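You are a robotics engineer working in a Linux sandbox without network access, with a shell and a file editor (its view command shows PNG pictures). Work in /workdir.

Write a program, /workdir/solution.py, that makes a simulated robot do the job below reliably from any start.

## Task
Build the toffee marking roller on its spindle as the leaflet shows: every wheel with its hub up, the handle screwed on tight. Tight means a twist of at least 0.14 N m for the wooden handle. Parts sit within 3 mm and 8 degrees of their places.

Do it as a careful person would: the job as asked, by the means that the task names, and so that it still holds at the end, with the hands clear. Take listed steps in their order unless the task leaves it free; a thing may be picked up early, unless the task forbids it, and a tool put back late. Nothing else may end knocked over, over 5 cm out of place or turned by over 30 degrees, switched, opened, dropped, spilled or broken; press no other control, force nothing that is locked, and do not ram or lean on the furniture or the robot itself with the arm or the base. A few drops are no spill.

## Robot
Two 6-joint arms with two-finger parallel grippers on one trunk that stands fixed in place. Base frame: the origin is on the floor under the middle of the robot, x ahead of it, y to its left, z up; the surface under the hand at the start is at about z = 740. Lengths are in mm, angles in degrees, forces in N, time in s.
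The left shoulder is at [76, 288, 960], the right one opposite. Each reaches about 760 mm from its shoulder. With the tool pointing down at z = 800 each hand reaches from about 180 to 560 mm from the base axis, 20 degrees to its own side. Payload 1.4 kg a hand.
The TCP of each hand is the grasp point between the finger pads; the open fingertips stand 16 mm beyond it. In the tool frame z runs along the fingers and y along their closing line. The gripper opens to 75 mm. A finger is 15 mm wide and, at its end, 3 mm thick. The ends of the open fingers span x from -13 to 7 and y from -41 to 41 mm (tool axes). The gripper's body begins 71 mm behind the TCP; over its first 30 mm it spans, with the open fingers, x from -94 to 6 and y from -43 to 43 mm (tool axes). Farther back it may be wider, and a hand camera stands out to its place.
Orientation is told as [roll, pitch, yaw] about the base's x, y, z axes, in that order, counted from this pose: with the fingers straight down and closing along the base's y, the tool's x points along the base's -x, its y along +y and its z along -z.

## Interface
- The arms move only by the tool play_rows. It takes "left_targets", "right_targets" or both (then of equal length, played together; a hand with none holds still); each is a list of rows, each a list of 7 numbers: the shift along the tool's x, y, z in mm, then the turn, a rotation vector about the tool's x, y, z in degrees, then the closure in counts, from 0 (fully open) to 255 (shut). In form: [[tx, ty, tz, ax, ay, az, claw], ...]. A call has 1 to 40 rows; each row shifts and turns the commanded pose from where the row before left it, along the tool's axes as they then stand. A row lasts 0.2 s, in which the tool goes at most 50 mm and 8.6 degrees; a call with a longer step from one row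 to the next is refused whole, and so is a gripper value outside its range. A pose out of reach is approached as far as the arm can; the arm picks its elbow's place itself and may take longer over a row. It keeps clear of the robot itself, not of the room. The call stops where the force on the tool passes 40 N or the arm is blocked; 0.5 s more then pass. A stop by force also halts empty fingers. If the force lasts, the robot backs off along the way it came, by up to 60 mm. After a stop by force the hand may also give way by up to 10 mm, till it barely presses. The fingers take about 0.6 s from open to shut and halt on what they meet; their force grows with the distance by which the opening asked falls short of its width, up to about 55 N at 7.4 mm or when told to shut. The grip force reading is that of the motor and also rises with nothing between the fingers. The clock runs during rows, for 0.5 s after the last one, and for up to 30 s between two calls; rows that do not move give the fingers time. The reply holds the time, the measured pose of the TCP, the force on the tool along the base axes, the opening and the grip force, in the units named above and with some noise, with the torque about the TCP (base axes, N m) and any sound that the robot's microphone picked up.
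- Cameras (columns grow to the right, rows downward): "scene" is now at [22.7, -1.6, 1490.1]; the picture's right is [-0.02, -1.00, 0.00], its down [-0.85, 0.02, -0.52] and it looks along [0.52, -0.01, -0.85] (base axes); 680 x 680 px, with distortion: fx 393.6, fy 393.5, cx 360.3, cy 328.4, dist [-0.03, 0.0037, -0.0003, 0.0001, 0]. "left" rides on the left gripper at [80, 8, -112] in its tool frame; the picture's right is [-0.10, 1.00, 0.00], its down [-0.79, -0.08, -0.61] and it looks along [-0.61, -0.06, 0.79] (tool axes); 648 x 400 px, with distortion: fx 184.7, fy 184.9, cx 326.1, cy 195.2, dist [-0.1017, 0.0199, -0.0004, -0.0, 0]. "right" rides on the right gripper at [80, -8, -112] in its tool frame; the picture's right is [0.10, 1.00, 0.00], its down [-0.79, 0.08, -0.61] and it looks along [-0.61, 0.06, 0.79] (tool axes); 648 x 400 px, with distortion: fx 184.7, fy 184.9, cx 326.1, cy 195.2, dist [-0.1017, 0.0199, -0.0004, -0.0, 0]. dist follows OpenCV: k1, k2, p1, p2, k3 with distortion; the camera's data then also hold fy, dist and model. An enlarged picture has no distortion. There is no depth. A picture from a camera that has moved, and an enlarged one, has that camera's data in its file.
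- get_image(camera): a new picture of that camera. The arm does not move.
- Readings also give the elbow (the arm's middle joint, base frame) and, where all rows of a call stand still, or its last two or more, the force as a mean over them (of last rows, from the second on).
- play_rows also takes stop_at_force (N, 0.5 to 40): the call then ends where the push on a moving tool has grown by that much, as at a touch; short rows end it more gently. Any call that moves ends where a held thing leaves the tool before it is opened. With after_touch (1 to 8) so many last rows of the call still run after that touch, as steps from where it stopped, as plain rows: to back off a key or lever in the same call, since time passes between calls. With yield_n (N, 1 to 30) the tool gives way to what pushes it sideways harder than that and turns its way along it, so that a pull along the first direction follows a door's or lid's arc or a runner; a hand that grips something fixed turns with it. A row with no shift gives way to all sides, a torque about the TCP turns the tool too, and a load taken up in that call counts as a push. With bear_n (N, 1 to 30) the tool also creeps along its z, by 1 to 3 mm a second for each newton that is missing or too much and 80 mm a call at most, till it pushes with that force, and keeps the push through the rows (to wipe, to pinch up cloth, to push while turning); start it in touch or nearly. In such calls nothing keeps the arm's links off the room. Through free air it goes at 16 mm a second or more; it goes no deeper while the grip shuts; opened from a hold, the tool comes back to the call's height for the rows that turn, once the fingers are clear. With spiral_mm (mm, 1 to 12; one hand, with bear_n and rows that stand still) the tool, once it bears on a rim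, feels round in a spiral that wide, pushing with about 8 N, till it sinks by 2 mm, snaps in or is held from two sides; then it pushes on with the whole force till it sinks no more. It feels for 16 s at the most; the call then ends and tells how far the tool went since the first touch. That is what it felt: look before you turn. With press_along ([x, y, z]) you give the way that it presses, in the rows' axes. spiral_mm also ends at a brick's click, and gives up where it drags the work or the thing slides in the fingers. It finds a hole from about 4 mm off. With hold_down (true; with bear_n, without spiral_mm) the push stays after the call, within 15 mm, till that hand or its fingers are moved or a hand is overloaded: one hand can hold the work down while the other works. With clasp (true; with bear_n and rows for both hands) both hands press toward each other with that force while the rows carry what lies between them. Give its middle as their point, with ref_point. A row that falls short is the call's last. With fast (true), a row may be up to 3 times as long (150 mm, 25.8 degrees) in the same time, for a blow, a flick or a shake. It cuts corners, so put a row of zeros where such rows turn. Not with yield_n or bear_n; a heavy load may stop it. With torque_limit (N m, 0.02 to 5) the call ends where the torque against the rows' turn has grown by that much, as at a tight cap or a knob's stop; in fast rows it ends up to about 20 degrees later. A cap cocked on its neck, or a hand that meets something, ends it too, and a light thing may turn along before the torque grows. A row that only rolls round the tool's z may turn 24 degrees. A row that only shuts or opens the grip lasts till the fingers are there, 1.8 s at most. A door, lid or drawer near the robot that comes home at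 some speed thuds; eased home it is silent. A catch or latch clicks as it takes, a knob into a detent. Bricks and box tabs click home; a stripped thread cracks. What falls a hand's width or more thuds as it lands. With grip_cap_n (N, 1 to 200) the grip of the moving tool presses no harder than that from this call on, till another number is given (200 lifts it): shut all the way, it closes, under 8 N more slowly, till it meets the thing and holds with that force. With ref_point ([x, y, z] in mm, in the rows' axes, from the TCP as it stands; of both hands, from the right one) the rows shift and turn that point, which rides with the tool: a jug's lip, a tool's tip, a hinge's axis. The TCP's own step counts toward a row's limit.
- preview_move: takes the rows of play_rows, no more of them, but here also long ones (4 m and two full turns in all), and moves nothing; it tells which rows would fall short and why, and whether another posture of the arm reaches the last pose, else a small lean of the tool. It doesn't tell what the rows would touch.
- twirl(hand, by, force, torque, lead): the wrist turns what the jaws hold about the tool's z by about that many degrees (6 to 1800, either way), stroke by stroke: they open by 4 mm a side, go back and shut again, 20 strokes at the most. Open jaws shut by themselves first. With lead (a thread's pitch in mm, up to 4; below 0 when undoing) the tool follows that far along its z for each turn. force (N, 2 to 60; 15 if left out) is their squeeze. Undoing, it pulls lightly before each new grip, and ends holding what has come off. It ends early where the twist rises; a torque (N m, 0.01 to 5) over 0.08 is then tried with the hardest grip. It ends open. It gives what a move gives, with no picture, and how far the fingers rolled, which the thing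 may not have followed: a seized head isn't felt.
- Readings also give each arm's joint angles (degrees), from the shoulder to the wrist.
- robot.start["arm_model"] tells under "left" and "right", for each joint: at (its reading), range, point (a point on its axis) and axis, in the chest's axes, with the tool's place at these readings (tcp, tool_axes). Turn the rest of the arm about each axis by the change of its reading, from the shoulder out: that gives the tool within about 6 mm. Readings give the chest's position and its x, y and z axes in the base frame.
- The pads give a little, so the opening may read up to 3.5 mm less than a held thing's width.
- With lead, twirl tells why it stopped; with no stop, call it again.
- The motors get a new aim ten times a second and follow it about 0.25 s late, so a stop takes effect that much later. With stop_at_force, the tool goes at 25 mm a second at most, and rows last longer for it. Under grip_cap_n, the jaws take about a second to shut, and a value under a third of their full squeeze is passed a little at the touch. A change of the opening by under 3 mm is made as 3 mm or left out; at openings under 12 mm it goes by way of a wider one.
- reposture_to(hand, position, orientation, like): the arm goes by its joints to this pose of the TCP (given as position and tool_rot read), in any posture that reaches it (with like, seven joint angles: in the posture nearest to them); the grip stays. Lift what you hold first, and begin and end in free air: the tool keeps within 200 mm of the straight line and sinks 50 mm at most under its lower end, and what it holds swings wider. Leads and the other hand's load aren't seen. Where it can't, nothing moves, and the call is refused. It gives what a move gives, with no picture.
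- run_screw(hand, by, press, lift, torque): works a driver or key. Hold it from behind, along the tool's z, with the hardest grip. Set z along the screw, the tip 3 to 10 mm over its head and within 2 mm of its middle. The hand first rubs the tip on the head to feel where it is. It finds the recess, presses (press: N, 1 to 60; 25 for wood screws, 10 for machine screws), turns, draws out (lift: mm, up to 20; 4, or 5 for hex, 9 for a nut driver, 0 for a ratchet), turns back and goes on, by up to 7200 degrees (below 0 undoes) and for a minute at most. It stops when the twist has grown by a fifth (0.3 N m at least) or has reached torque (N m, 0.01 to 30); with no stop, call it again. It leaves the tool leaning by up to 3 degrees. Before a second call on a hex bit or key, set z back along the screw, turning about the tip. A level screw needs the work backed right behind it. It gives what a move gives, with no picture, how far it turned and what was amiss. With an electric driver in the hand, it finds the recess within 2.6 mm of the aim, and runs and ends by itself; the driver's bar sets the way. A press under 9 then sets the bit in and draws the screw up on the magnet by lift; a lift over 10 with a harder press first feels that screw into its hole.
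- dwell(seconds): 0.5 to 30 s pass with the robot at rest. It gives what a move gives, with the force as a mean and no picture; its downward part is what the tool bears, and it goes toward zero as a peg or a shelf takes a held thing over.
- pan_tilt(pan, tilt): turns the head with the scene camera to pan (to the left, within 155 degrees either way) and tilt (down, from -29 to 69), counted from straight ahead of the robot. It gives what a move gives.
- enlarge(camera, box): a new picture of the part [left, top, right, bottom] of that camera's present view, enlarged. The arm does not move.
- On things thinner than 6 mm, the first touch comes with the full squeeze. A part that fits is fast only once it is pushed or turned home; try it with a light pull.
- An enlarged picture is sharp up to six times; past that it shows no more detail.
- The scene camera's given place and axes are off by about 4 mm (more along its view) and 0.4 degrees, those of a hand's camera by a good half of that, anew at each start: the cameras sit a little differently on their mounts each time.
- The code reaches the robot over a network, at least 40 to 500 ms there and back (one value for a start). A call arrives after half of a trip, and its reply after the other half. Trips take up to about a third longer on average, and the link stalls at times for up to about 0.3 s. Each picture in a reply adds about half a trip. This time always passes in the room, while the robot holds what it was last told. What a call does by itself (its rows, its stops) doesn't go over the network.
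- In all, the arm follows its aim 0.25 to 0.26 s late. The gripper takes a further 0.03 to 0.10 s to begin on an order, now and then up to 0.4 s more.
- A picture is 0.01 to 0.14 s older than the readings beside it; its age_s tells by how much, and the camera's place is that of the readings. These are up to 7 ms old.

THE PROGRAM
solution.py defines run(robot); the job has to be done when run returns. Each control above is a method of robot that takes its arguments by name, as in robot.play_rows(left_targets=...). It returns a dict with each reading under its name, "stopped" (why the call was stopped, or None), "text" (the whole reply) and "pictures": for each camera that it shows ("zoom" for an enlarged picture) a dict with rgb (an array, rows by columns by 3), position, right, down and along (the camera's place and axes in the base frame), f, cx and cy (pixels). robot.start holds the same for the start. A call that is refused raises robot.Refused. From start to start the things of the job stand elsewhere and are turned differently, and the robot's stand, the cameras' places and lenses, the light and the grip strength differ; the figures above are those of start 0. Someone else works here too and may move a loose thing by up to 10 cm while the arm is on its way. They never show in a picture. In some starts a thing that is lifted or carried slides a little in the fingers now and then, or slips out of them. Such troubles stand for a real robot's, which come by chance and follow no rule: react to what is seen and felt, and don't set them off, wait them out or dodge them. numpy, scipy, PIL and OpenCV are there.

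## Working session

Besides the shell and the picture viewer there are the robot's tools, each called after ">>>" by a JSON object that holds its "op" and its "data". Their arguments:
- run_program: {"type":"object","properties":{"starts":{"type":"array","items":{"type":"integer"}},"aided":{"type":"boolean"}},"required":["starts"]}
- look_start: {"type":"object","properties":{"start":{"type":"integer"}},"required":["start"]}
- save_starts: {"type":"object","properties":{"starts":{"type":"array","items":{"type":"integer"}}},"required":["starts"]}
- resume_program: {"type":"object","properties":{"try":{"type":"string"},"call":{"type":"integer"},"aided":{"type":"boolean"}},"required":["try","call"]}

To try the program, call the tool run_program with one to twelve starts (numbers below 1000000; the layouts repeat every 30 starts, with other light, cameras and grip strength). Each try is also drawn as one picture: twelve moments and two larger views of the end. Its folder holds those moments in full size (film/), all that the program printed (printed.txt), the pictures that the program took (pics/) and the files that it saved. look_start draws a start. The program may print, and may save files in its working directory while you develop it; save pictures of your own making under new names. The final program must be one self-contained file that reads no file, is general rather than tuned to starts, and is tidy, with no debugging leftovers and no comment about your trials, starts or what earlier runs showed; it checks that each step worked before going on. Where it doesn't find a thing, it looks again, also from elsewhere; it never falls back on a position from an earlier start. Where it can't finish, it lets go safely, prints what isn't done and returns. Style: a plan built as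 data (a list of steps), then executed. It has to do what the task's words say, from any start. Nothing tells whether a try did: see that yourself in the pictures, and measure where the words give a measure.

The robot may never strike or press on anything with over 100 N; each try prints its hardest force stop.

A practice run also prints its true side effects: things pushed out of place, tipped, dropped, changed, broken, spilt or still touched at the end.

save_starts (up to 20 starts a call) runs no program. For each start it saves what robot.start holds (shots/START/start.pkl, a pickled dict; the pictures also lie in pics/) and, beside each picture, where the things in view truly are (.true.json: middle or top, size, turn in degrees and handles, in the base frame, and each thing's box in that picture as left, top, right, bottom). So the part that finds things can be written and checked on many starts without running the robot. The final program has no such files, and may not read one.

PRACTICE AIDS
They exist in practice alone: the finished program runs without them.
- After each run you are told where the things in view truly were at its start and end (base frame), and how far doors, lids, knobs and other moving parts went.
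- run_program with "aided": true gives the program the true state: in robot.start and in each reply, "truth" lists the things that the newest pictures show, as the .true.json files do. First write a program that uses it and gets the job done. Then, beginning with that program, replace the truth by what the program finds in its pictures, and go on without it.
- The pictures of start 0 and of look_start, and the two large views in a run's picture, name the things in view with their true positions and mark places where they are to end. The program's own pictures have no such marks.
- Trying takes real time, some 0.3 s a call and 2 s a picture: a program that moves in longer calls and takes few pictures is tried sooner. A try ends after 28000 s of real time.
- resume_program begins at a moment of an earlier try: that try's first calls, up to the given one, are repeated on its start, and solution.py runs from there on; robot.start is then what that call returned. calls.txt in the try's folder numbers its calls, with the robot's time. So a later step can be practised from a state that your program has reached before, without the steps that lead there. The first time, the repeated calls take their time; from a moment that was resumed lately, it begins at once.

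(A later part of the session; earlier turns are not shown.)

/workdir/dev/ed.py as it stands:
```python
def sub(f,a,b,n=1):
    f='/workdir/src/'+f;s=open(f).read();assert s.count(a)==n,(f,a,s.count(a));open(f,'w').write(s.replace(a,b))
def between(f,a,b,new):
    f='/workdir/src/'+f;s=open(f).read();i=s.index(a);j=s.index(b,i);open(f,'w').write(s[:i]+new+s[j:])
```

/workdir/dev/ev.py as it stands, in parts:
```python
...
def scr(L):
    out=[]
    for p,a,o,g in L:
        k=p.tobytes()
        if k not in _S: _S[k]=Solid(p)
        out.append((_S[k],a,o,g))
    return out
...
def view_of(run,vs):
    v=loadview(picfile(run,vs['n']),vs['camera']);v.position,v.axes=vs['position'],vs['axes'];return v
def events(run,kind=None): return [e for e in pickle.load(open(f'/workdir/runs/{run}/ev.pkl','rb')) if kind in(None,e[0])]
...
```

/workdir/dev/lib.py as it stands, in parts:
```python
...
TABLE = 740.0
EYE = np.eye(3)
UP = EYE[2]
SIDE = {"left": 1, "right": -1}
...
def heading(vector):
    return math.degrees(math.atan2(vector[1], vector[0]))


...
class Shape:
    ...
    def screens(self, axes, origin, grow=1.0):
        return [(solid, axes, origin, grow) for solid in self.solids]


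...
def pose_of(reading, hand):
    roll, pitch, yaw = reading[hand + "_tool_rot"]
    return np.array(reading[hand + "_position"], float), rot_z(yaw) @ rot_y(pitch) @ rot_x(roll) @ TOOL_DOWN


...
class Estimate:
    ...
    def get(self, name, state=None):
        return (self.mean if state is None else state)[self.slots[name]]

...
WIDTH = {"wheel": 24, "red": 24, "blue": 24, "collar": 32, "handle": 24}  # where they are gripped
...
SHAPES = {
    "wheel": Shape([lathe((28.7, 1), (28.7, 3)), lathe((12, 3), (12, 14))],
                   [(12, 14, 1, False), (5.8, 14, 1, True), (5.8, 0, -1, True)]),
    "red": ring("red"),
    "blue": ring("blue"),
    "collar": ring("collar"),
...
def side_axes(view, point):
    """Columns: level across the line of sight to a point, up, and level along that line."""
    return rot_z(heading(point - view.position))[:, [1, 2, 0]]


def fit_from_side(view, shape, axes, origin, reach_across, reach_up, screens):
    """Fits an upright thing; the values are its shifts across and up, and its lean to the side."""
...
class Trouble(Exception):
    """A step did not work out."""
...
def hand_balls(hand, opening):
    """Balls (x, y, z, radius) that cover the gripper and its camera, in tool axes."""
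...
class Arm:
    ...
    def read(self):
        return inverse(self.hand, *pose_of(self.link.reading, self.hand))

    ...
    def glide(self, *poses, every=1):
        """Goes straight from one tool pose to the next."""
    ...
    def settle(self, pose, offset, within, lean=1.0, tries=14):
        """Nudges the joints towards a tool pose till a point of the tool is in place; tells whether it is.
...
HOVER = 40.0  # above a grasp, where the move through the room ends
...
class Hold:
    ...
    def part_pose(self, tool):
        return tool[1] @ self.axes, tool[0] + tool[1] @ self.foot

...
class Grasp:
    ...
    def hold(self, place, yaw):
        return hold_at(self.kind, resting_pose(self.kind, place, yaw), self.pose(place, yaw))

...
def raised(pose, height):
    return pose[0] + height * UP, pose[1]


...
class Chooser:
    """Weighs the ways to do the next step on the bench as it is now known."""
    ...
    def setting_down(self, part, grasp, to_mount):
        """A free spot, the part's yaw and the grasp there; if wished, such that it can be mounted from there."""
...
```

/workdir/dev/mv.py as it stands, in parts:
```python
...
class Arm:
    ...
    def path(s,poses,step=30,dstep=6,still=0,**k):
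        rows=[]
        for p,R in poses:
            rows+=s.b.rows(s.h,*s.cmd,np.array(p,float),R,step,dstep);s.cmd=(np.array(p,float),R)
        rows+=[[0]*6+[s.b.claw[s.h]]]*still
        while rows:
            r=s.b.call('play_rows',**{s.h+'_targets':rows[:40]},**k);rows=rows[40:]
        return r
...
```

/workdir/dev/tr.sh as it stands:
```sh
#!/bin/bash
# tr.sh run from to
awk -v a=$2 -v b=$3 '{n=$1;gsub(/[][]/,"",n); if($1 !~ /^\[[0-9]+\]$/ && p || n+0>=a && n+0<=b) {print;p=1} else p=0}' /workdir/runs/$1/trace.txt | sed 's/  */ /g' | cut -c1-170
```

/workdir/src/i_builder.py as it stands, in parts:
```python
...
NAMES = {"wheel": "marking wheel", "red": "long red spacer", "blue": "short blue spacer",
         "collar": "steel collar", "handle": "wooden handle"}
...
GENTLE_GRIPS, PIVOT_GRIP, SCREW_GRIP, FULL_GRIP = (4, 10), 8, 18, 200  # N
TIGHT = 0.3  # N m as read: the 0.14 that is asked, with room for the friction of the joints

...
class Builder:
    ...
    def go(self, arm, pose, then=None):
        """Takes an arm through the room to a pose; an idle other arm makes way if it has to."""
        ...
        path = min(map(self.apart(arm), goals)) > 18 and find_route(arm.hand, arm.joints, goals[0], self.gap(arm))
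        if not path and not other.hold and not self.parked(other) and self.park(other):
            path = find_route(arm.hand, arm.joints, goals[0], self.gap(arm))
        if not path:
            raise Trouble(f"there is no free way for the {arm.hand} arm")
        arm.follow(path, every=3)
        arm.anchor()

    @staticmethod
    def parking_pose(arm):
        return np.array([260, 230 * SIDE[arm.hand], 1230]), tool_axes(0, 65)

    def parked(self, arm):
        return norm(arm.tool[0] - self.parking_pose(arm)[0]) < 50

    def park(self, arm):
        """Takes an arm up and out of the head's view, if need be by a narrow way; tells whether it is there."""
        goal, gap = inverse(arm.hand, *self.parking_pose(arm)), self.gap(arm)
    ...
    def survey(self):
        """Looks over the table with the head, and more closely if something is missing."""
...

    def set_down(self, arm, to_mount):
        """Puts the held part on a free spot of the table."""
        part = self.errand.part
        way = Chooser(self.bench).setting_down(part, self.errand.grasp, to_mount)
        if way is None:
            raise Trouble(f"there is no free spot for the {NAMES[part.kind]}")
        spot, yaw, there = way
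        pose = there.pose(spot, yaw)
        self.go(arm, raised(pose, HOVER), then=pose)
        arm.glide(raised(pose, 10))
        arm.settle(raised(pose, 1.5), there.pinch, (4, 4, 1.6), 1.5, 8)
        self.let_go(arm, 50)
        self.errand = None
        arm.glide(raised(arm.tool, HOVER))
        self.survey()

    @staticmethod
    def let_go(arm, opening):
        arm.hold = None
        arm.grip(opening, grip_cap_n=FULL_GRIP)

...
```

View /workdir/pics/m.png

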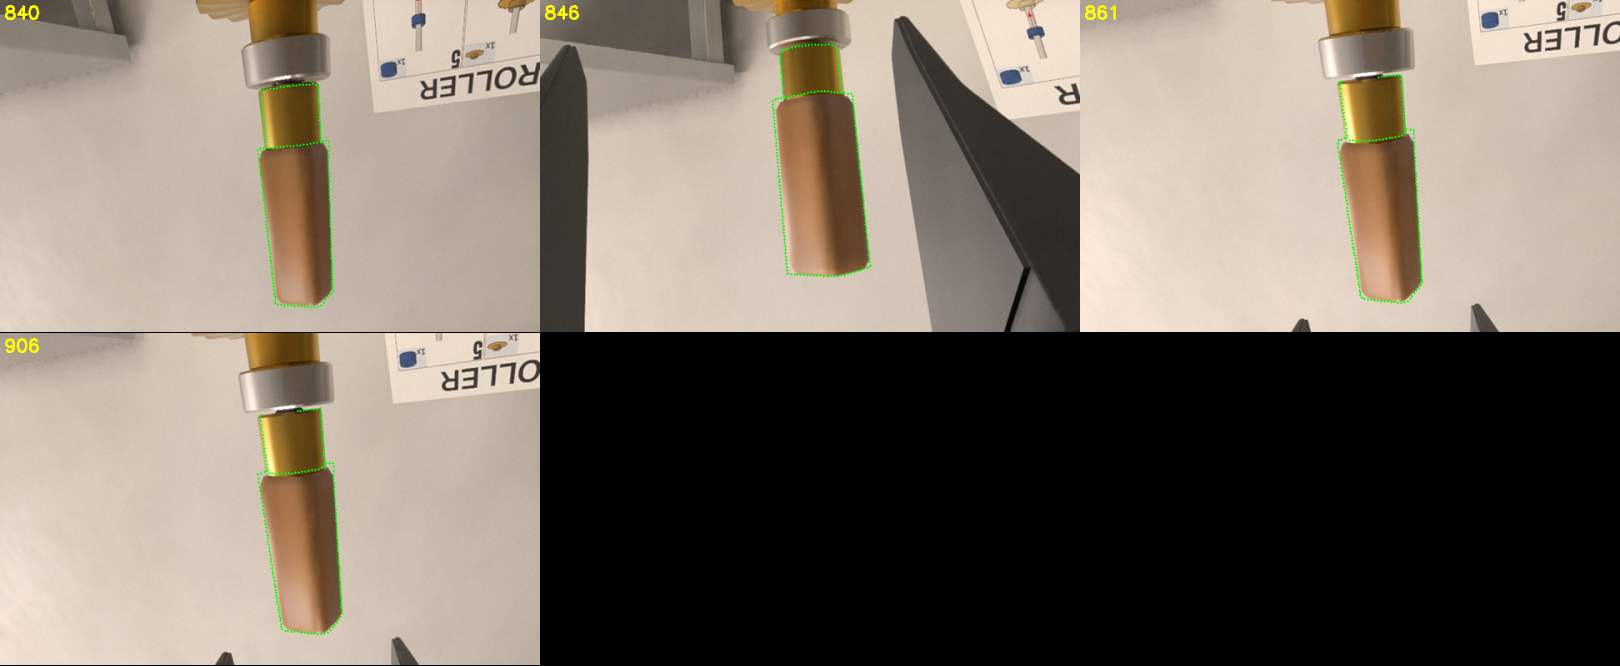

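```bash
cd /workdir/dev; cat > e10.py <<'E'
from ev import *
import os,re
for d in sorted(glob.glob('/workdir/runs/02[0-5]_start*')):
    run=os.path.basename(d)
    if not os.path.exists(d+'/ev.pkl'): continue
    tr=open(d+'/trace.txt').read()
    ns={int(n) for n in re.findall(r'\[(\d+)\]\s+seated',tr)}
    for e in events(run,'side'):
        if e[2]=='handle' and e[1]['n'] in ns:
            _,vs,nm,axes,origin,ra,ru,S,val,score=e;v=view_of(run,vs)
            slack=(ru-10)*2
            foot=origin-slack/2*UP
            fr=side_axes(v,origin)
            hs=SHAPES['handle'].screens(EYE,origin+fr[:,:2]@val[:2],1)
            c=fit_from_side(v,SHAPES['collar'],EYE,foot-11*UP,9,9,scr(S)+hs)
            print(run,vs['n'],slack,val.round(1),round(score,2),'collar',c.values.round(1),round(c.score,2),round(c.seen,2),'rel',round(val[1]+slack/2-c.values[1],1))
E
python3 e10.py
```

```text
020_start1 800 0.0 [-1.1  2.   0.4] 0.39 collar [-1.3  1.  -0.3] 0.58 1.0 rel 1.1
020_start12 868 0.0 [-1.7  1.6  0.5] 0.46 collar [-1.5  0.1 -0.2] 0.73 0.68 rel 1.4
020_start16 681 0.0 [ 0.5  2.  -0. ] 0.44 collar [1.3 0.7 0.2] 0.67 0.74 rel 1.3
020_start7 639 0.0 [-0.6  2.   0.6] 0.41 collar [-0.5  0.7  1.7] 0.61 1.0 rel 1.3
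021_start10 656 0.0 [-2.8  1.1  0.4] 0.46 collar [-2.6  0.5 -0.5] 0.69 0.76 rel 0.6
021_start13 691 0.0 [2.3 1.6 0.2] 0.64 collar [1.9 0.2 0.5] 0.76 1.0 rel 1.4
021_start2 667 0.0 [-2.9  1.2 -0.6] 0.48 collar [-2.7 -0.5 -1.3] 0.67 0.87 rel 1.7
021_start24 633 0.0 [-2.3  2.1  0.5] 0.41 collar [-1.1  0.6 -0.6] 0.65 1.0 rel 1.5
021_start26 642 0.0 [-2.7 -2.6 -0.3] 0.53 collar [-2.9 -1.  -0.4] 0.56 0.56 rel -1.6
021_start3 666 0.0 [1.6 2.3 0.2] 0.54 collar [1.2 0.8 0.1] 0.67 0.68 rel 1.5
021_start4 608 0.0 [-0.8  1.6  0.4] 0.47 collar [-0.9  0.3 -0.1] 0.75 0.69 rel 1.3
021_start5 678 0.0 [ 4.2  1.3 -0.2] 0.56 collar [3.2 1.3 0.7] 0.7 0.74 rel -0.1
021_start6 634 0.0 [-1.8  2.7  1. ] 0.37 collar [-1.3  1.3  0.1] 0.56 1.0 rel 1.4
021_start9 663 0.0 [-0.7  0.9 -0.2] 0.49 collar [-0.7 -0.2 -0.4] 0.74 0.8 rel 1.2
023_start1 648 0.0 [-1.1  1.8  0.1] 0.43 collar [-1.1 -0.  -0.4] 0.58 1.0 rel 1.8
023_start11 667 0.0 [-1.2  1.2  0.2] 0.52 collar [-1.6  0.2 -0.3] 0.63 0.69 rel 1.1
023_start14 667 0.0 [-4.7  2.3  0.7] 0.38 collar [-3.8  0.6 -0.8] 0.53 0.88 rel 1.6
023_start17 665 0.0 [-0.5  1.2  0.4] 0.45 collar [-1.2 -0.1 -0.3] 0.71 0.69 rel 1.3
023_start23 664 0.0 [-2.4  1.9  0.5] 0.4 collar [-2.3  0.3 -0.4] 0.52 1.0 rel 1.6
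023_start26 651 0.0 [-1.9  0.9 -0.5] 0.54 collar [-1.8 -0.8 -0.3] 0.81 0.87 rel 1.7
023_start7 713 0.0 [0.3 1.4 0.7] 0.37 collar [ 0.6 -0.2 -0.1] 0.65 1.0 rel 1.6
025_start0 630 0.0 [-0.   0.9  0.2] 0.47 collar [-0.1  0.2 -0.4] 0.7 0.72 rel 0.7
025_start15 691 0.0 [3.2 2.1 0.1] 0.7 collar [2.8 1.5 0.4] 0.68 0.69 rel 0.6
025_start18 840 0.0 [4.3 5.1 0. ] 0.62 collar [3.8 3.9 0.7] 0.75 0.76 rel 1.3
025_start18 846 12.0 [ 3.8 -2.1  0.3] 0.5 collar [4.3 2.8 0.8] 0.7 0.67 rel 1.2
025_start18 861 0.0 [3.7 5.  0.1] 0.55 collar [3.2 4.  2.2] 0.74 1.0 rel 1.0
025_start18 867 12.0 [ 3.7 -2.3  0.3] 0.51 collar [4.4 2.6 0.7] 0.62 0.68 rel 1.2
025_start18 876 0.0 [3.6 5.1 0.2] 0.54 collar [3.3 4.  2.1] 0.71 1.0 rel 1.1
025_start18 882 12.0 [ 3.7 -2.1  0.3] 0.51 collar [4.4 2.7 0.9] 0.65 0.67 rel 1.2
025_start18 891 0.0 [3.9 5.2 0.1] 0.55 collar [3.5 4.1 2.2] 0.68 1.0 rel 1.2
025_start18 897 12.0 [ 5.3 -2.2 -0.6] 0.47 collar [4.8 2.6 0.9] 0.62 0.67 rel 1.2
025_start18 906 0.0 [3.9 4.9 0.1] 0.56 collar [3.4 3.9 2. ] 0.64 1.0 rel 1.0
025_start19 656 0.0 [-2.  -0.4 -0.2] 0.43 collar [-2.  -2.  -0.6] 0.82 0.87 rel 1.6
025_start20 669 0.0 [-2.5  3.4  0.1] 0.44 collar [-2.8  2.  -0.6] 0.8 1.0 rel 1.4
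025_start21 677 0.0 [-2.3  0.2  0.1] 0.44 collar [-1.5 -0.9 -0.6] 0.72 0.69 rel 1.2
025_start22 743 0.0 [ 1.4  1.6 -0.8] 0.41 collar [0.6 2.5 0.5] 0.68 0.75 rel -0.9
025_start25 744 0.0 [ 6.1  2.9 -0.2] 0.62 collar [5.9 2.1 0.9] 0.6 0.75 rel 0.8
025_start27 714 0.0 [3.4 2.8 0.2] 0.57 collar [2.5 2.  0.7] 0.72 0.69 rel 0.8
025_start28 709 0.0 [0.4 2.4 0.5] 0.43 collar [ 0.6  0.7 -0.1] 0.61 1.0 rel 1.8
025_start29 692 0.0 [ 3.8  1.9 -0.1] 0.58 collar [3.5 1.9 0.7] 0.72 1.0 rel 0.0
025_start8 703 0.0 [-3.1  1.   0.3] 0.45 collar [-2.9 -0.5 -0.4] 0.82 0.87 rel 1.5
```

```bash
cd /workdir/dev; ls /workdir/runs | tail -40; ls /workdir/runs/024_start18; grep -h "handle depth" /workdir/runs/02[3-5]_*/trace.txt | awk '{printf "%.1f ",$4}'; echo; grep -n -B2 -A6 "set down" /workdir/runs/024_start18/trace.txt | sed 's/  */ /g' | cut -c1-170 | head -50
```

```text
021_start13
021_start2
021_start24
021_start26
021_start28
021_start3
021_start4
021_start5
021_start6
021_start8
021_start9
022_start18
023_start1
023_start11
023_start14
023_start17
023_start18
023_start23
023_start25
023_start26
023_start28
023_start29
023_start7
023_start8
024_start18
024_start28
024_start48
024_start8
025_start0
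025_start15
025_start18
025_start19
025_start20
025_start21
025_start22
025_start25
025_start27
025_start28
025_start29
025_start8
calls.txt
ev.pkl
film
film.png
log.pkl
pics
printed.txt
solution.py
trace.txt
-7.9 -8.1 -7.8 -5.9 -8.2 -8.6 -8.6 -7.8 -6.9 -6.8 -7.5 -7.3 -8.7 -7.7 -6.2 -5.2 -8.0 -6.9 -6.3 
24-[69] look red 4 0.87 fit-pred [-0.1 1.4 1.4] allow [-0.3 0.8 0.6] corner-place [-0. -0.5 14.9] 
25-[72] picked 22.5 [22.3 -0. 19.9] 59.2
26:[72] set down {'to_mount': True}
27-[72] spot (array([ 457.9, -135.9, 740. ]), None)
28-[84] settle False 9 [ 5.2 -5.3 14.7] [-0.4, 0.7, 0.9]
29-[88] scan scene ['wheel 0', 'wheel 1', 'wheel 2', 'wheel 3', 'red 11', 'red 5', 'collar 6'] missing []
30-[89] scan scene ['handle 7~', 'wheel 1', 'wheel 8', 'red 11', 'blue 10', 'blue 9', 'collar 6'] missing []
```

```bash
cd /workdir/dev; sed -n 1,30p /workdir/runs/024_start18/trace.txt | sed 's/  */ /g' | cut -c1-170 | tail -16; python3 - <<'E'
import pickle
from lib import *
np.set_printoptions(precision=1,suppress=True,linewidth=200)
log=pickle.load(open('/workdir/runs/024_start18/log.pkl','rb'))
for i in range(68,88):
    c,k,r,p=log[i]
    for h in SIDE:
        if h+'_targets' in k or k.get('hand')==h:
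            print(i+1,c,h,len(k.get(h+'_targets',[])),np.array(r[h+'_position']),np.array(r[h+'_joint angles']),r[h+'_ft_force'],r[h+'_width'],r.get('heard'),np.sum(k.get(h+'_targets',[[0]*7]),0)[:6])
E
grep -h "settle False" -B3 /workdir/runs/02[3-5]*/trace.txt | grep -A1 "spot (" | sed 's/  */ /g' | cut -c1-120;  grep -h -A1 "spot (" /workdir/runs/02[0-5]*/trace.txt | grep settle| sed 's/  */ /g'
```

```text
[46] bearings 4
[49] bearings 4
[52] bearings 5
[55] stand right 0.87 [577.3 -94.4 738.8] [0.3 0. 0.4]
[56] pick red 4 [751. 44.2 740. ] left az -50 tilt 57 lean 33 along 0 merit 8
[60] look red 4 0.64 fit-pred [0.1 2.7 0.9] allow [-0.5 1.1 0.4] corner-place [-0.2 -2.7 55.8] 
[62] look red 4 0.76 fit-pred [ 0.1 2.2 -0.8] allow [-0.3 1. -0.1] corner-place [-0.6 -0.5 29.2] 
[65] settle True 3 [-0.5 -1.1 0.5] [1.4, -0.4, 0.4]
[68] settle True 3 [ 0.2 -1.1 1.9] [4.2, -1.9, -0.7]
[69] look red 4 0.87 fit-pred [-0.1 1.4 1.4] allow [-0.3 0.8 0.6] corner-place [-0. -0.5 14.9] 
[72] picked 22.5 [22.3 -0. 19.9] 59.2
[72] set down {'to_mount': True}
[72] spot (array([ 457.9, -135.9, 740. ]), None)
[84] settle False 9 [ 5.2 -5.3 14.7] [-0.4, 0.7, 0.9]
[88] scan scene ['wheel 0', 'wheel 1', 'wheel 2', 'wheel 3', 'red 11', 'red 5', 'collar 6'] missing []
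[89] scan scene ['handle 7~', 'wheel 1', 'wheel 8', 'red 11', 'blue 10', 'blue 9', 'collar 6'] missing []
70 play_rows left 1 [743.5  39.  777.4] [ 21.1  84.9   0.   36.8  -7.7  80.9 -42.3] [1.6, -0.5, -0.6] 28.5 None [0 0 0 0 0 0]
71 play_rows left 1 [744.8  37.6 780.1] [ 21.1  84.9   0.   36.8  -8.4  80.6 -42.3] [3.2, -1.5, 0.9] 25.5 None [0 0 0 0 0 0]
72 play_rows left 6 [744.9  38.2 819.1] [ 21.1  79.1   0.   39.5  -5.3  80.5 -42.3] [10.0, -3.4, -3.1] 22.5 None [-46.6  37.8 -22.9  -1.1  -1.2   0.3]
73 play_rows left 35 [ 444.  -140.4  806.1] [ 57.4  51.7   0.   96.4 -29.  114.7 -23.9] [-2.6, 4.2, 2.0] 22.5 None [-131.3 -235.3 -217.3    0.7    5.9   -0.3]
74 reposture_to left 0 [ 444.5 -139.9  806.9] [ 57.3  51.6   0.   96.4 -29.  114.7 -24. ] [-0.1, 0.4, 0.7] 22.5 None [0 0 0 0 0 0]
75 play_rows left 5 [ 446.5 -143.8  784.1] [ 57.3  55.9   0.   95.3 -33.2 114.4 -24. ] [-3.7, 4.4, 3.4] 22.5 None [ 19.1 -19.7  20.1   0.7  -1.5  -0.6]
76 play_rows left 3 [ 448.8 -145.7  783.6] [ 57.2  56.6   0.   95.3 -35.3 114.5 -24. ] [-2.8, 3.9, 4.7] 22.5 None [ 8.7 -2.2  0.6 -0.6  0.6  0.2]
77 play_rows left 3 [ 448.9 -145.6  782.9] [ 57.2  56.8   0.   95.3 -35.5 114.5 -24. ] [-3.0, 4.9, 6.3] 22.5 None [11.8 -4.9 -0.   0.7  1.9  0.9]
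78 play_rows left 3 [ 449.  -146.6  782.5] [ 57.2  56.9   0.   95.2 -35.6 114.4 -24.2] [-4.4, 3.7, 6.5] 22.5 None [ 6.7 -5.1  0.8  1.2  0.7  1.3]
79 play_rows left 3 [ 450.  -145.9  783.6] [ 57.   56.8   0.   95.9 -37.  113.7 -24.8] [1.7, -2.4, 2.6] 22.5 None [-10.5  12.9  -6.3   0.   -1.9  -0.7]
80 play_rows left 3 [ 448.4 -147.2  783.4] [ 57.2  56.8   0.   96.  -37.2 113.8 -24.8] [-2.6, 2.0, 3.1] 22.5 None [ 1.3 -8.4  2.1 -0.5  0.5 -0.6]
81 play_rows left 3 [ 449.1 -146.5  782.9] [ 57.1  56.9   0.   96.  -37.2 113.8 -24.8] [-1.2, 1.9, 4.7] 22.5 None [ 9.4 -1.6  0.6  0.3  1.5  0.3]
82 play_rows left 3 [ 448.9 -146.5  782.4] [ 57.1  56.9   0.   95.9 -37.1 113.8 -24.8] [-2.7, 3.4, 5.2] 22.5 None [ 7.1 -3.4  0.2  0.5  1.1  0.3]
83 play_rows left 3 [ 448.7 -146.5  782. ] [ 57.1  57.    0.   95.8 -36.9 113.8 -24.7] [-3.7, 4.6, 6.8] 22.5 None [ 3.6 -2.1  0.8  0.2  0.4 -0. ]
84 play_rows left 1 [ 450.4 -146.4  784.3] [ 57.   56.8   0.   95.8 -37.1 113.9 -24.9] [-0.4, 0.7, 0.9] 22.5 None [-39.2  19.8  -4.2  -2.6  -5.7  -1.7]
85 play_rows left 1 [ 450.5 -146.3  784.3] [ 57.   56.8   0.   95.8 -37.1 113.8 -24.9] [1.2, -0.6, 0.3] 49.5 None [0 0 0 0 0 0]
86 play_rows left 6 [ 451.6 -148.3  824. ] [ 57.   51.    0.   96.2 -31.9 113.8 -24.9] [3.4, -4.6, -3.1] 49.5 None [-44.4  30.9 -22.1  -0.4  -1.   -0.5]
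87 play_rows left 23 [ 263.2  221.1 1230.2] [ 45.8 -31.7   0.   84.5  70.1 128.7  23. ] [-1.6, -0.8, -3.6] 49.5 None [-162.7  357.9 -407.9  -25.9   11.1  -47.9]
[517] spot (array([330.4, 125.8, 740. ]), np.float64(-212.78591174852002), Grasp(hand='left', kind='handle', azimuth=np.
[529] settle False 9 [ 3.8 -2. 3.2] [-0.3, 0.2, 2.4]
--
[110] spot (array([418.8, -13.4, 740. ]), None, Grasp(hand='left', kind='red', azimuth=-41.13674457646044, tilt=np.float
[122] settle False 9 [ 1.6 -0.9 3.6] [0.2, 0.3, 1.9]
--
[416] spot (array([378.5, -86.6, 740. ]), None, Grasp(hand='right', kind='red', azimuth=33.8264066703997, tilt=np.float6
[428] settle False 9 [0.7 1.7 4.7] [-0.3, 0.1, 2.9]
--
[72] spot (array([ 457.9, -135.9, 740. ]), None)
[84] settle False 9 [ 5.2 -5.3 14.7] [-0.4, 0.7, 0.9]
--
[76] spot (array([ 457.6, -135.8, 740. ]), None)
[88] settle False 9 [ 4.3 -5.3 13.9] [-2.3, 2.2, 2.1]
--
[80] spot (array([326.4, -77.2, 740. ]), None)
[92] settle False 9 [ 1.4 -1.6 2.3] [-1.3, 1.3, 1.5]
--
[133] spot (array([418.4, -13.1, 740. ]), None)
[145] settle False 9 [ 0.3 -0.1 2.4] [-0.5, 1.3, 0.8]
--
[447] spot (array([458.3, 65.8, 740. ]), None)
[459] settle False 9 [ 8.1 -2.9 13.4] [0.4, 0.0, 2.1]
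--
[521] spot (array([418.1, 65.9, 740. ]), None)
[533] settle False 9 [ 0.3 -0.5 2.1] [-1.7, 1.5, 1.0]
--
[80] spot (array([326. , -77.3, 740. ]), None)
[92] settle False 9 [ 0.7 -0.3 3.6] [-1.3, 0.7, 1.4]
[661] settle True 4 [ 0.2 -0.3 1.7] [-2.5, 0.8, 0.9]
[528] settle True 2 [-1.3 -1.4 1.5] [0.2, -0.5, 0.2]
[351] settle True 3 [ 0.2 -2.3 0.1] [-0.5, -0.3, 0.7]
[548] settle True 2 [-0.5 -1.9 0.8] [-0.6, -1.4, 0.6]
[529] settle True 3 [1.3 0.7 1.6] [1.1, -0.5, 0.8]
[495] settle True 2 [-1.8 -1.1 1. ] [-0.4, -1.4, 0.8]
[484] settle False 9 [3.6 0.6 3. ] [0.8, 1.4, 1.6]
[490] settle True 2 [-1.1 -0.5 1.1] [0.0, 0.1, 1.7]
[529] settle False 9 [ 3.8 -2. 3.2] [-0.3, 0.2, 2.4]
[122] settle False 9 [ 1.6 -0.9 3.6] [0.2, 0.3, 1.9]
[489] settle True 2 [-2.3 -1.8 0.4] [0.6, 1.7, -0.2]
[556] settle True 2 [-1.4 -1. 1.4] [0.7, 0.6, 0.4]
[505] settle True 2 [-0.7 0. 1.1] [0.1, 0.8, -0.4]
[919] settle True 2 [-1.4 -0.6 0.9] [0.1, -1.0, 0.7]
[428] settle False 9 [0.7 1.7 4.7] [-0.3, 0.1, 2.9]
[84] settle False 9 [ 5.2 -5.3 14.7] [-0.4, 0.7, 0.9]
[85] settle True 3 [-1.8 -0.7 0.6] [1.1, -0.1, -0.3]
[88] settle False 9 [ 4.3 -5.3 13.9] [-2.3, 2.2, 2.1]
[92] settle False 9 [ 1.4 -1.6 2.3] [-1.3, 1.3, 1.5]
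[145] settle False 9 [ 0.3 -0.1 2.4] [-0.5, 1.3, 0.8]
[459] settle False 9 [ 8.1 -2.9 13.4] [0.4, 0.0, 2.1]
[533] settle False 9 [ 0.3 -0.5 2.1] [-1.7, 1.5, 1.0]
[656] settle True 2 [-1.7 -3.9 1.7] [1.6, -0.2, 0.1]
[522] settle True 3 [-0. -0.1 1.4] [0.2, 0.9, -1.0]
[596] settle True 2 [-1.6 -1.7 0.6] [-0.6, -0.6, 0.7]
[517] settle True 2 [-1.3 -2.4 0. ] [1.3, -0.2, 1.0]
[588] settle True 2 [-2.3 -1.6 0.5] [0.4, 0.4, -0.8]
[479] settle True 4 [-0.9 1. -0.2] [-0.5, -0.2, 0.0]
[87] settle True 5 [0.1 2.1 1.3] [-0.7, -0.1, 2.2]
[552] settle True 2 [-0.1 -0.5 1.9] [0.1, -0.8, 0.1]
[92] settle False 9 [ 0.7 -0.3 3.6] [-1.3, 0.7, 1.4]
```

```bash
cd /workdir/dev; python3 - <<'E'
import pickle
from lib import *
np.set_printoptions(precision=1,suppress=True,linewidth=200)
def show(run,ns,h):
  log=pickle.load(open(f'/workdir/runs/{run}/log.pkl','rb'))
  for i in ns:
    c,k,r,p=log[i-1]
    tcp,ax=pose_of(r,h)
    b=hand_balls(h,r[h+'_width']);w=b[:,:3]@ax.T+tcp
    low=w[:,2]-b[:,3];o=low.argsort()[:3]
    print(run,i,tcp,'lean',round(np.degrees(np.arcsin(ax[2,1])),1),'tilt',round(heading(-ax[2,[2,0]]),1),r[h+'_width'],[(b[j,:3].tolist(),round(low[j],1)) for j in o])
show('024_start18',[68,70,71,75,83],'left')
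E
grep -l "\[459\].*settle False 9 \[ 8.1" /workdir/runs/02*/trace.txt; ./tr.sh 025_start18 425 470; python3 ev.py 024_start18 62 69 88
```

```text
024_start18 68 [742.2  39.5 774.9] lean 34.3 tilt 60.2 42.9 [([89.0, 8.0, -123.0], np.float64(746.1)), ([0.0, -21.45, 10.0], np.float64(753.7)), ([-2.0, -22.45, -4.0], np.float64(757.3))]
024_start18 70 [743.5  39.  777.4] lean 34.5 tilt 60.8 28.5 [([89.0, 8.0, -123.0], np.float64(747.3)), ([0.0, -14.25, 10.0], np.float64(760.3)), ([-2.0, -15.25, -4.0], np.float64(763.8))]
024_start18 71 [744.8  37.6 780.1] lean 34.8 tilt 61.7 25.5 [([89.0, 8.0, -123.0], np.float64(748.2)), ([0.0, -12.75, 10.0], np.float64(763.9)), ([-2.0, -13.75, -4.0], np.float64(767.3))]
024_start18 75 [ 446.5 -143.8  784.1] lean 32.5 tilt 59.5 22.5 [([89.0, 8.0, -123.0], np.float64(756.5)), ([0.0, -11.25, 10.0], np.float64(768.8)), ([-2.0, -12.25, -4.0], np.float64(772.7))]
024_start18 83 [ 448.7 -146.5  782. ] lean 32.5 tilt 61.8 22.5 [([89.0, 8.0, -123.0], np.float64(749.2)), ([0.0, -11.25, 10.0], np.float64(767.0)), ([-2.0, -12.25, -4.0], np.float64(770.5))]
/workdir/runs/025_start18/trace.txt
[429] side right wheel [-0.9 0.5 -0.5] score 0.54 seen 0.93
[429] seated True
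[429] DONE wheel 645.5
[429] MOUNT red
[429] pick red 4 [750.1 46.1 740. ] left az -49 tilt 57 lean 32 along 0 merit 9
[433] look red 4 0.63 fit-pred [ 0.3 1.9 -1.2] allow [-0.2 0.5 -0.6] corner-place [-1. -2.2 56.8] 
[435] look red 4 0.74 fit-pred [ 0.1 1.7 -1.7] allow [-0.3 0.8 -0.8] corner-place [-1.9 -2.3 30.5] 
[440] settle True 5 [-1.1 -0.1 0.3] [-7.9, 2.6, 2.8]
[443] settle True 3 [-0.3 -0.6 0.8] [-4.0, 1.0, 2.2]
[444] look red 4 0.87 fit-pred [ 0.1 0.5 -0.6] allow [-0.2 0.2 -0.1] corner-place [-0.7 0.1 13.6] 
[447] picked 22.5 [19.8 -0. 20.8] 58.5
[447] set down {'to_mount': True}
[447] spot (array([458.3, 65.8, 740. ]), None)
[459] settle False 9 [ 8.1 -2.9 13.4] [0.4, 0.0, 2.1]
[464] scan scene ['wheel 3', 'red 12'] missing []
[465] scan scene ['handle 7~'] missing []
[465] pick red 12 [472.9 86.2 740. ] right az 43 tilt 45 lean 0 along 0 merit 44
[469] look red 12 0.62 fit-pred [ 1.9 -0.5 -0.3] allow [0.7 0. 0.3] corner-place [-2. 1.4 43.4] 
```

View /workdir/pics/m.png

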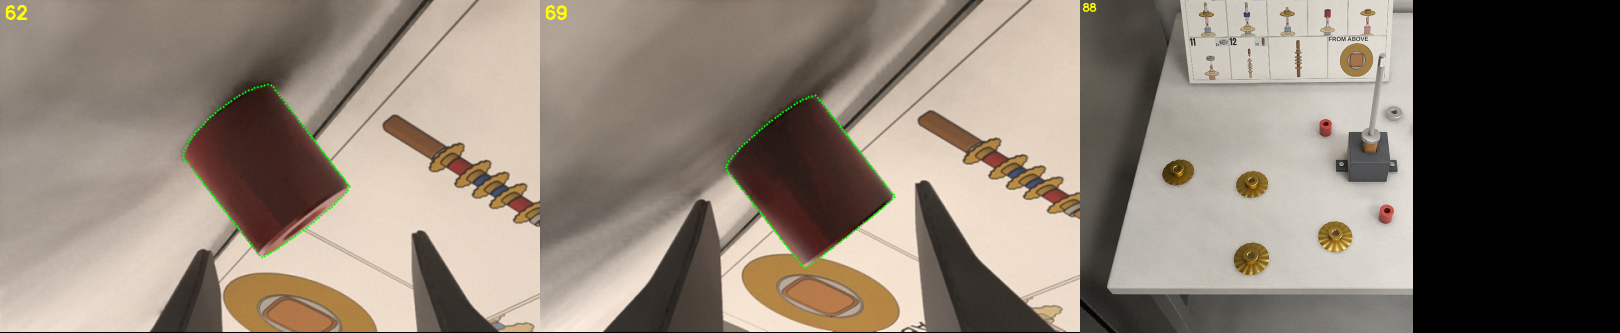

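```bash
cd /workdir/runs; for f in 02[2-5]_*/trace.txt; do awk -v f=${f%/*} '/ pick /{l=$0; lean=0; for(i=1;i<=NF;i++) if($i=="lean") lean=$(i+1)} /picked/{ if (lean>3||lean<-3) print f, l, "->", $3} /set down/{if (lean>3||lean<-3) s=1} s&&/settle/{print "     ",$0; s=0}' $f; done | sed 's/  */ /g' | cut -c1-150
```

```text
023_start1 [468] pick handle 0 [606. -71.2 740. ] right az 0 tilt 53 lean 7 along -7 merit 5 -> 23.5
 [490] settle True 2 [-1.1 -0.5 1.1] [0.0, 0.1, 1.7]
023_start18 [95] pick red 5 [662.4 -16.9 740. ] left az -69 tilt 57 lean 6 along -1 merit 17 -> 22.2
 [122] settle False 9 [ 1.6 -0.9 3.6] [0.2, 0.3, 1.9]
023_start25 [465] pick collar 6 [643.3 -63.5 740. ] right az 38 tilt 37 lean 5 along -0 merit 10 -> 29.4
 [489] settle True 2 [-2.3 -1.8 0.4] [0.6, 1.7, -0.2]
023_start7 [397] pick red 4 [615.2 -77.9 740. ] right az -12 tilt 15 lean 24 along -1 merit 9 -> 22.0
 [428] settle False 9 [0.7 1.7 4.7] [-0.3, 0.1, 2.9]
024_start18 [56] pick red 4 [751. 44.2 740. ] left az -50 tilt 57 lean 33 along 0 merit 8 -> 22.5
 [84] settle False 9 [ 5.2 -5.3 14.7] [-0.4, 0.7, 0.9]
024_start28 [63] pick blue 11 [611.6 -57.8 740. ] right az 5 tilt 25 lean 11 along 0 merit 6 -> 23.5
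 [85] settle True 3 [-1.8 -0.7 0.6] [1.1, -0.1, -0.3]
024_start48 [56] pick red 4 [749.8 44. 740. ] left az -50 tilt 57 lean 33 along 0 merit 9 -> 22.4
 [88] settle False 9 [ 4.3 -5.3 13.9] [-2.3, 2.2, 2.1]
024_start8 [56] pick blue 4 [562.3 39.4 740. ] left az -6 tilt 16 lean -11 along 0 merit 8 -> 23.7
 [92] settle False 9 [ 1.4 -1.6 2.3] [-1.3, 1.3, 1.5]
025_start18 [98] pick red 5 [662.2 -16.4 740. ] left az -69 tilt 58 lean 4 along 0 merit 23 -> 22.8
 [145] settle False 9 [ 0.3 -0.1 2.4] [-0.5, 1.3, 0.8]
025_start18 [429] pick red 4 [750.1 46.1 740. ] left az -49 tilt 57 lean 32 along 0 merit 9 -> 22.5
 [459] settle False 9 [ 8.1 -2.9 13.4] [0.4, 0.0, 2.1]
025_start25 [474] pick collar 6 [642.7 -63.5 740. ] right az 37 tilt 37 lean 5 along 0 merit 15 -> 31.8
 [517] settle True 2 [-1.3 -2.4 0. ] [1.3, -0.2, 1.0]
025_start28 [63] pick blue 10 [612.3 -57.4 740. ] right az 6 tilt 26 lean 11 along 0 merit 6 -> 23.0
 [87] settle True 5 [0.1 2.1 1.3] [-0.7, -0.1, 2.2]
025_start8 [56] pick blue 4 [561.9 39.5 740. ] left az -6 tilt 16 lean -11 along 0 merit 8 -> 23.4
 [92] settle False 9 [ 0.7 -0.3 3.6] [-1.3, 0.7, 1.4]
```

```bash
cd /workdir/runs; cat 02[0-5]_*/trace.txt | grep -B1 "seated" | grep " side " | sed 's/[][]/ /g' | awk '$4!="handle"{print $4,$6,$9}' | python3 -c "
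import sys,numpy as np
L=[l.split() for l in sys.stdin]
for k in ('wheel','red','blue','collar'):
    a=np.array([[float(x) for x in l[1:]] for l in L if l[0]==k]);print(k,len(a),np.percentile(a[:,0],[0,1,5,50,95,99,100]).round(1),np.sort(a[:,1])[:8])
"; grep -c "seated False" 02[0-5]_*/trace.txt | grep -v ":0"
```

```text
wheel 192 [-8.7 -1.3 -1.   0.8  2.8  3.6  3.9] [0.16 0.18 0.37 0.43 0.44 0.44 0.45 0.46]
red 75 [-0.8 -0.7 -0.4  1.1  2.7  3.9  4.9] [0.61 0.62 0.63 0.64 0.64 0.64 0.64 0.65]
blue 75 [-1.3 -0.9 -0.7  0.6  2.3  2.9  3.6] [0.63 0.65 0.65 0.68 0.68 0.69 0.69 0.7 ]
collar 35 [-0.3 -0.2  0.1  1.3  3.2  3.7  3.9] [0.5  0.53 0.54 0.55 0.55 0.56 0.56 0.56]
023_start7/trace.txt:2
025_start18/trace.txt:4
```

```bash
cd /workdir/runs; grep -h "^\[[0-9]*\] TROUBLE" 01[5-9]_*/trace.txt 02[0-5]_*/trace.txt | sed 's/^\[[0-9]*\] //' | sort | uniq -c | sort -rn; grep "!!" 01[5-9]_*/trace.txt 02[0-5]_*/trace.txt | sed 's/  */ /g' | cut -c1-190 | grep -v "None None \['" | head -50
```

```text
     23 TROUBLE there is no free way back for the left arm
     16 TROUBLE the short blue spacer is no longer where it was
     11 TROUBLE the fingers did not get around the wooden handle
      6 TROUBLE no hand gets at the short blue spacer
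      5 TROUBLE no hand gets at the long red spacer
      4 TROUBLE the handle is not seen down on the collar
      3 TROUBLE the marking wheel is no longer where it was
      3 TROUBLE stopped in row 6 (right hand): the held thing left the tool; the commanded pose is now the measured one
      3 TROUBLE stopped in row 6 (left hand): the held thing left the tool; the commanded pose is now the measured one
      2 TROUBLE the wooden handle is no longer where it was
      2 TROUBLE the long red spacer is no longer where it was
      2 TROUBLE the handle did not go onto the rod
      2 TROUBLE the fingers did not get around the short blue spacer
      2 TROUBLE stopped in row 5 (right hand): the held thing left the tool; the commanded pose is now the measured one
      1 TROUBLE the wooden handle did not line up with the rod
      1 TROUBLE the steel collar did not line up with the rod
      1 TROUBLE the short blue spacer did not go down the rod
      1 TROUBLE the right arm fell short
      1 TROUBLE the marking wheel did not go down the rod
      1 TROUBLE the long red spacer is not in the fingers
      1 TROUBLE the long red spacer did not line up with the rod
      1 TROUBLE the left arm fell short
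      1 TROUBLE the fingers did not get around the long red spacer
      1 TROUBLE stopped in row 5 (left hand): the held thing left the tool; the commanded pose is now the measured one
021_start5/trace.txt:[526] !! play_rows stopped in row 6 (left hand): the held thing left the tool; the commanded pose is now the measured one None []
023_start11/trace.txt:[507] !! play_rows stopped in row 6 (right hand): the held thing left the tool; the commanded pose is now the measured one None []
023_start23/trace.txt:[241] !! play_rows stopped in row 6 (right hand): the held thing left the tool; the commanded pose is now the measured one None []
023_start26/trace.txt:[247] !! play_rows stopped in row 6 (left hand): the held thing left the tool; the commanded pose is now the measured one None []
023_start7/trace.txt:[239] !! play_rows stopped in row 5 (right hand): the held thing left the tool; the commanded pose is now the measured one None []
025_start21/trace.txt:[151] !! play_rows stopped in row 6 (left hand): the held thing left the tool; the commanded pose is now the measured one None []
025_start22/trace.txt:[506] !! play_rows stopped in row 6 (right hand): the held thing left the tool; the commanded pose is now the measured one None []
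025_start22/trace.txt:[571] !! play_rows stopped in row 5 (left hand): the held thing left the tool; the commanded pose is now the measured one None []
025_start27/trace.txt:[67] !! play_rows stopped in row 5 (right hand): the held thing left the tool; the commanded pose is now the measured one None []
```

```bash
cd /workdir/dev; cat ed.py; cat x1.py; cp -r ../src ../dev/src_025; python3 - <<'E'
from ed import *
B='i_builder.py'
sub(B,'''TIGHT = 0.3  # N m as read''','''TIGHT = 0.25  # N m as read''')
between(B,'    def set_down(self','    @staticmethod\n    def let_go','''    def set_down(self, arm, to_mount):
        """Puts the held part on a free spot of the table."""
        part, grasp = self.errand.part, self.errand.grasp
        squared = arm.opening < WIDTH[part.kind] + 0.5
        way = Chooser(self.bench).setting_down(part, replace(grasp, lean=0) if squared else grasp, to_mount)
        if way is None:
            raise Trouble(f"there is no free spot for the {NAMES[part.kind]}")
        spot, yaw, there = way
        pose = there.pose(spot, yaw)
        axes, foot = arm.hold.part_pose(pose)
        pose = raised(pose, max(0, TABLE - foot[2] - (SHAPES[part.kind].points @ axes[2]).min()))
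        self.go(arm, raised(pose, HOVER), then=pose)
        arm.glide(raised(pose, 10))
        arm.settle(raised(pose, 1.5), there.pinch, (4, 4, 1.6), 1.5, 8)
        self.let_go(arm, 50)
        self.errand = None
        arm.glide(raised(arm.tool, HOVER))
        self.survey()

''')
E
grep -n "def set_down" -A22 ../src/i_builder.py
```

```text
def sub(f,a,b,n=1):
    f='/workdir/src/'+f;s=open(f).read();assert s.count(a)==n,(f,a,s.count(a));open(f,'w').write(s.replace(a,b))
def between(f,a,b,new):
    f='/workdir/src/'+f;s=open(f).read();i=s.index(a);j=s.index(b,i);open(f,'w').write(s[:i]+new+s[j:])

def _far(self):
    b=self.bench
    if self.errand: return Builder.free_stand(self)
    far=[p for p in b.parts if b.place(p)[0]>740]
    if far: self.set_down(self.take(Chooser(b).any_grasps(far)),to_mount=True)
PREPARATION.append(Step('far',_far))
ATTEMPTS=3
def assembly(s): return []
240:    def set_down(self, arm, to_mount):
241-        """Puts the held part on a free spot of the table."""
242-        part, grasp = self.errand.part, self.errand.grasp
243-        squared = arm.opening < WIDTH[part.kind] + 0.5
244-        way = Chooser(self.bench).setting_down(part, replace(grasp, lean=0) if squared else grasp, to_mount)
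245-        if way is None:
246-            raise Trouble(f"there is no free spot for the {NAMES[part.kind]}")
247-        spot, yaw, there = way
248-        pose = there.pose(spot, yaw)
249-        axes, foot = arm.hold.part_pose(pose)
250-        pose = raised(pose, max(0, TABLE - foot[2] - (SHAPES[part.kind].points @ axes[2]).min()))
251-        self.go(arm, raised(pose, HOVER), then=pose)
252-        arm.glide(raised(pose, 10))
253-        arm.settle(raised(pose, 1.5), there.pinch, (4, 4, 1.6), 1.5, 8)
254-        self.let_go(arm, 50)
255-        self.errand = None
256-        arm.glide(raised(arm.tool, HOVER))
257-        self.survey()
258-
259-    @staticmethod
260-    def let_go(arm, opening):
261-        arm.hold = None
262-        arm.grip(opening, grip_cap_n=FULL_GRIP)
```

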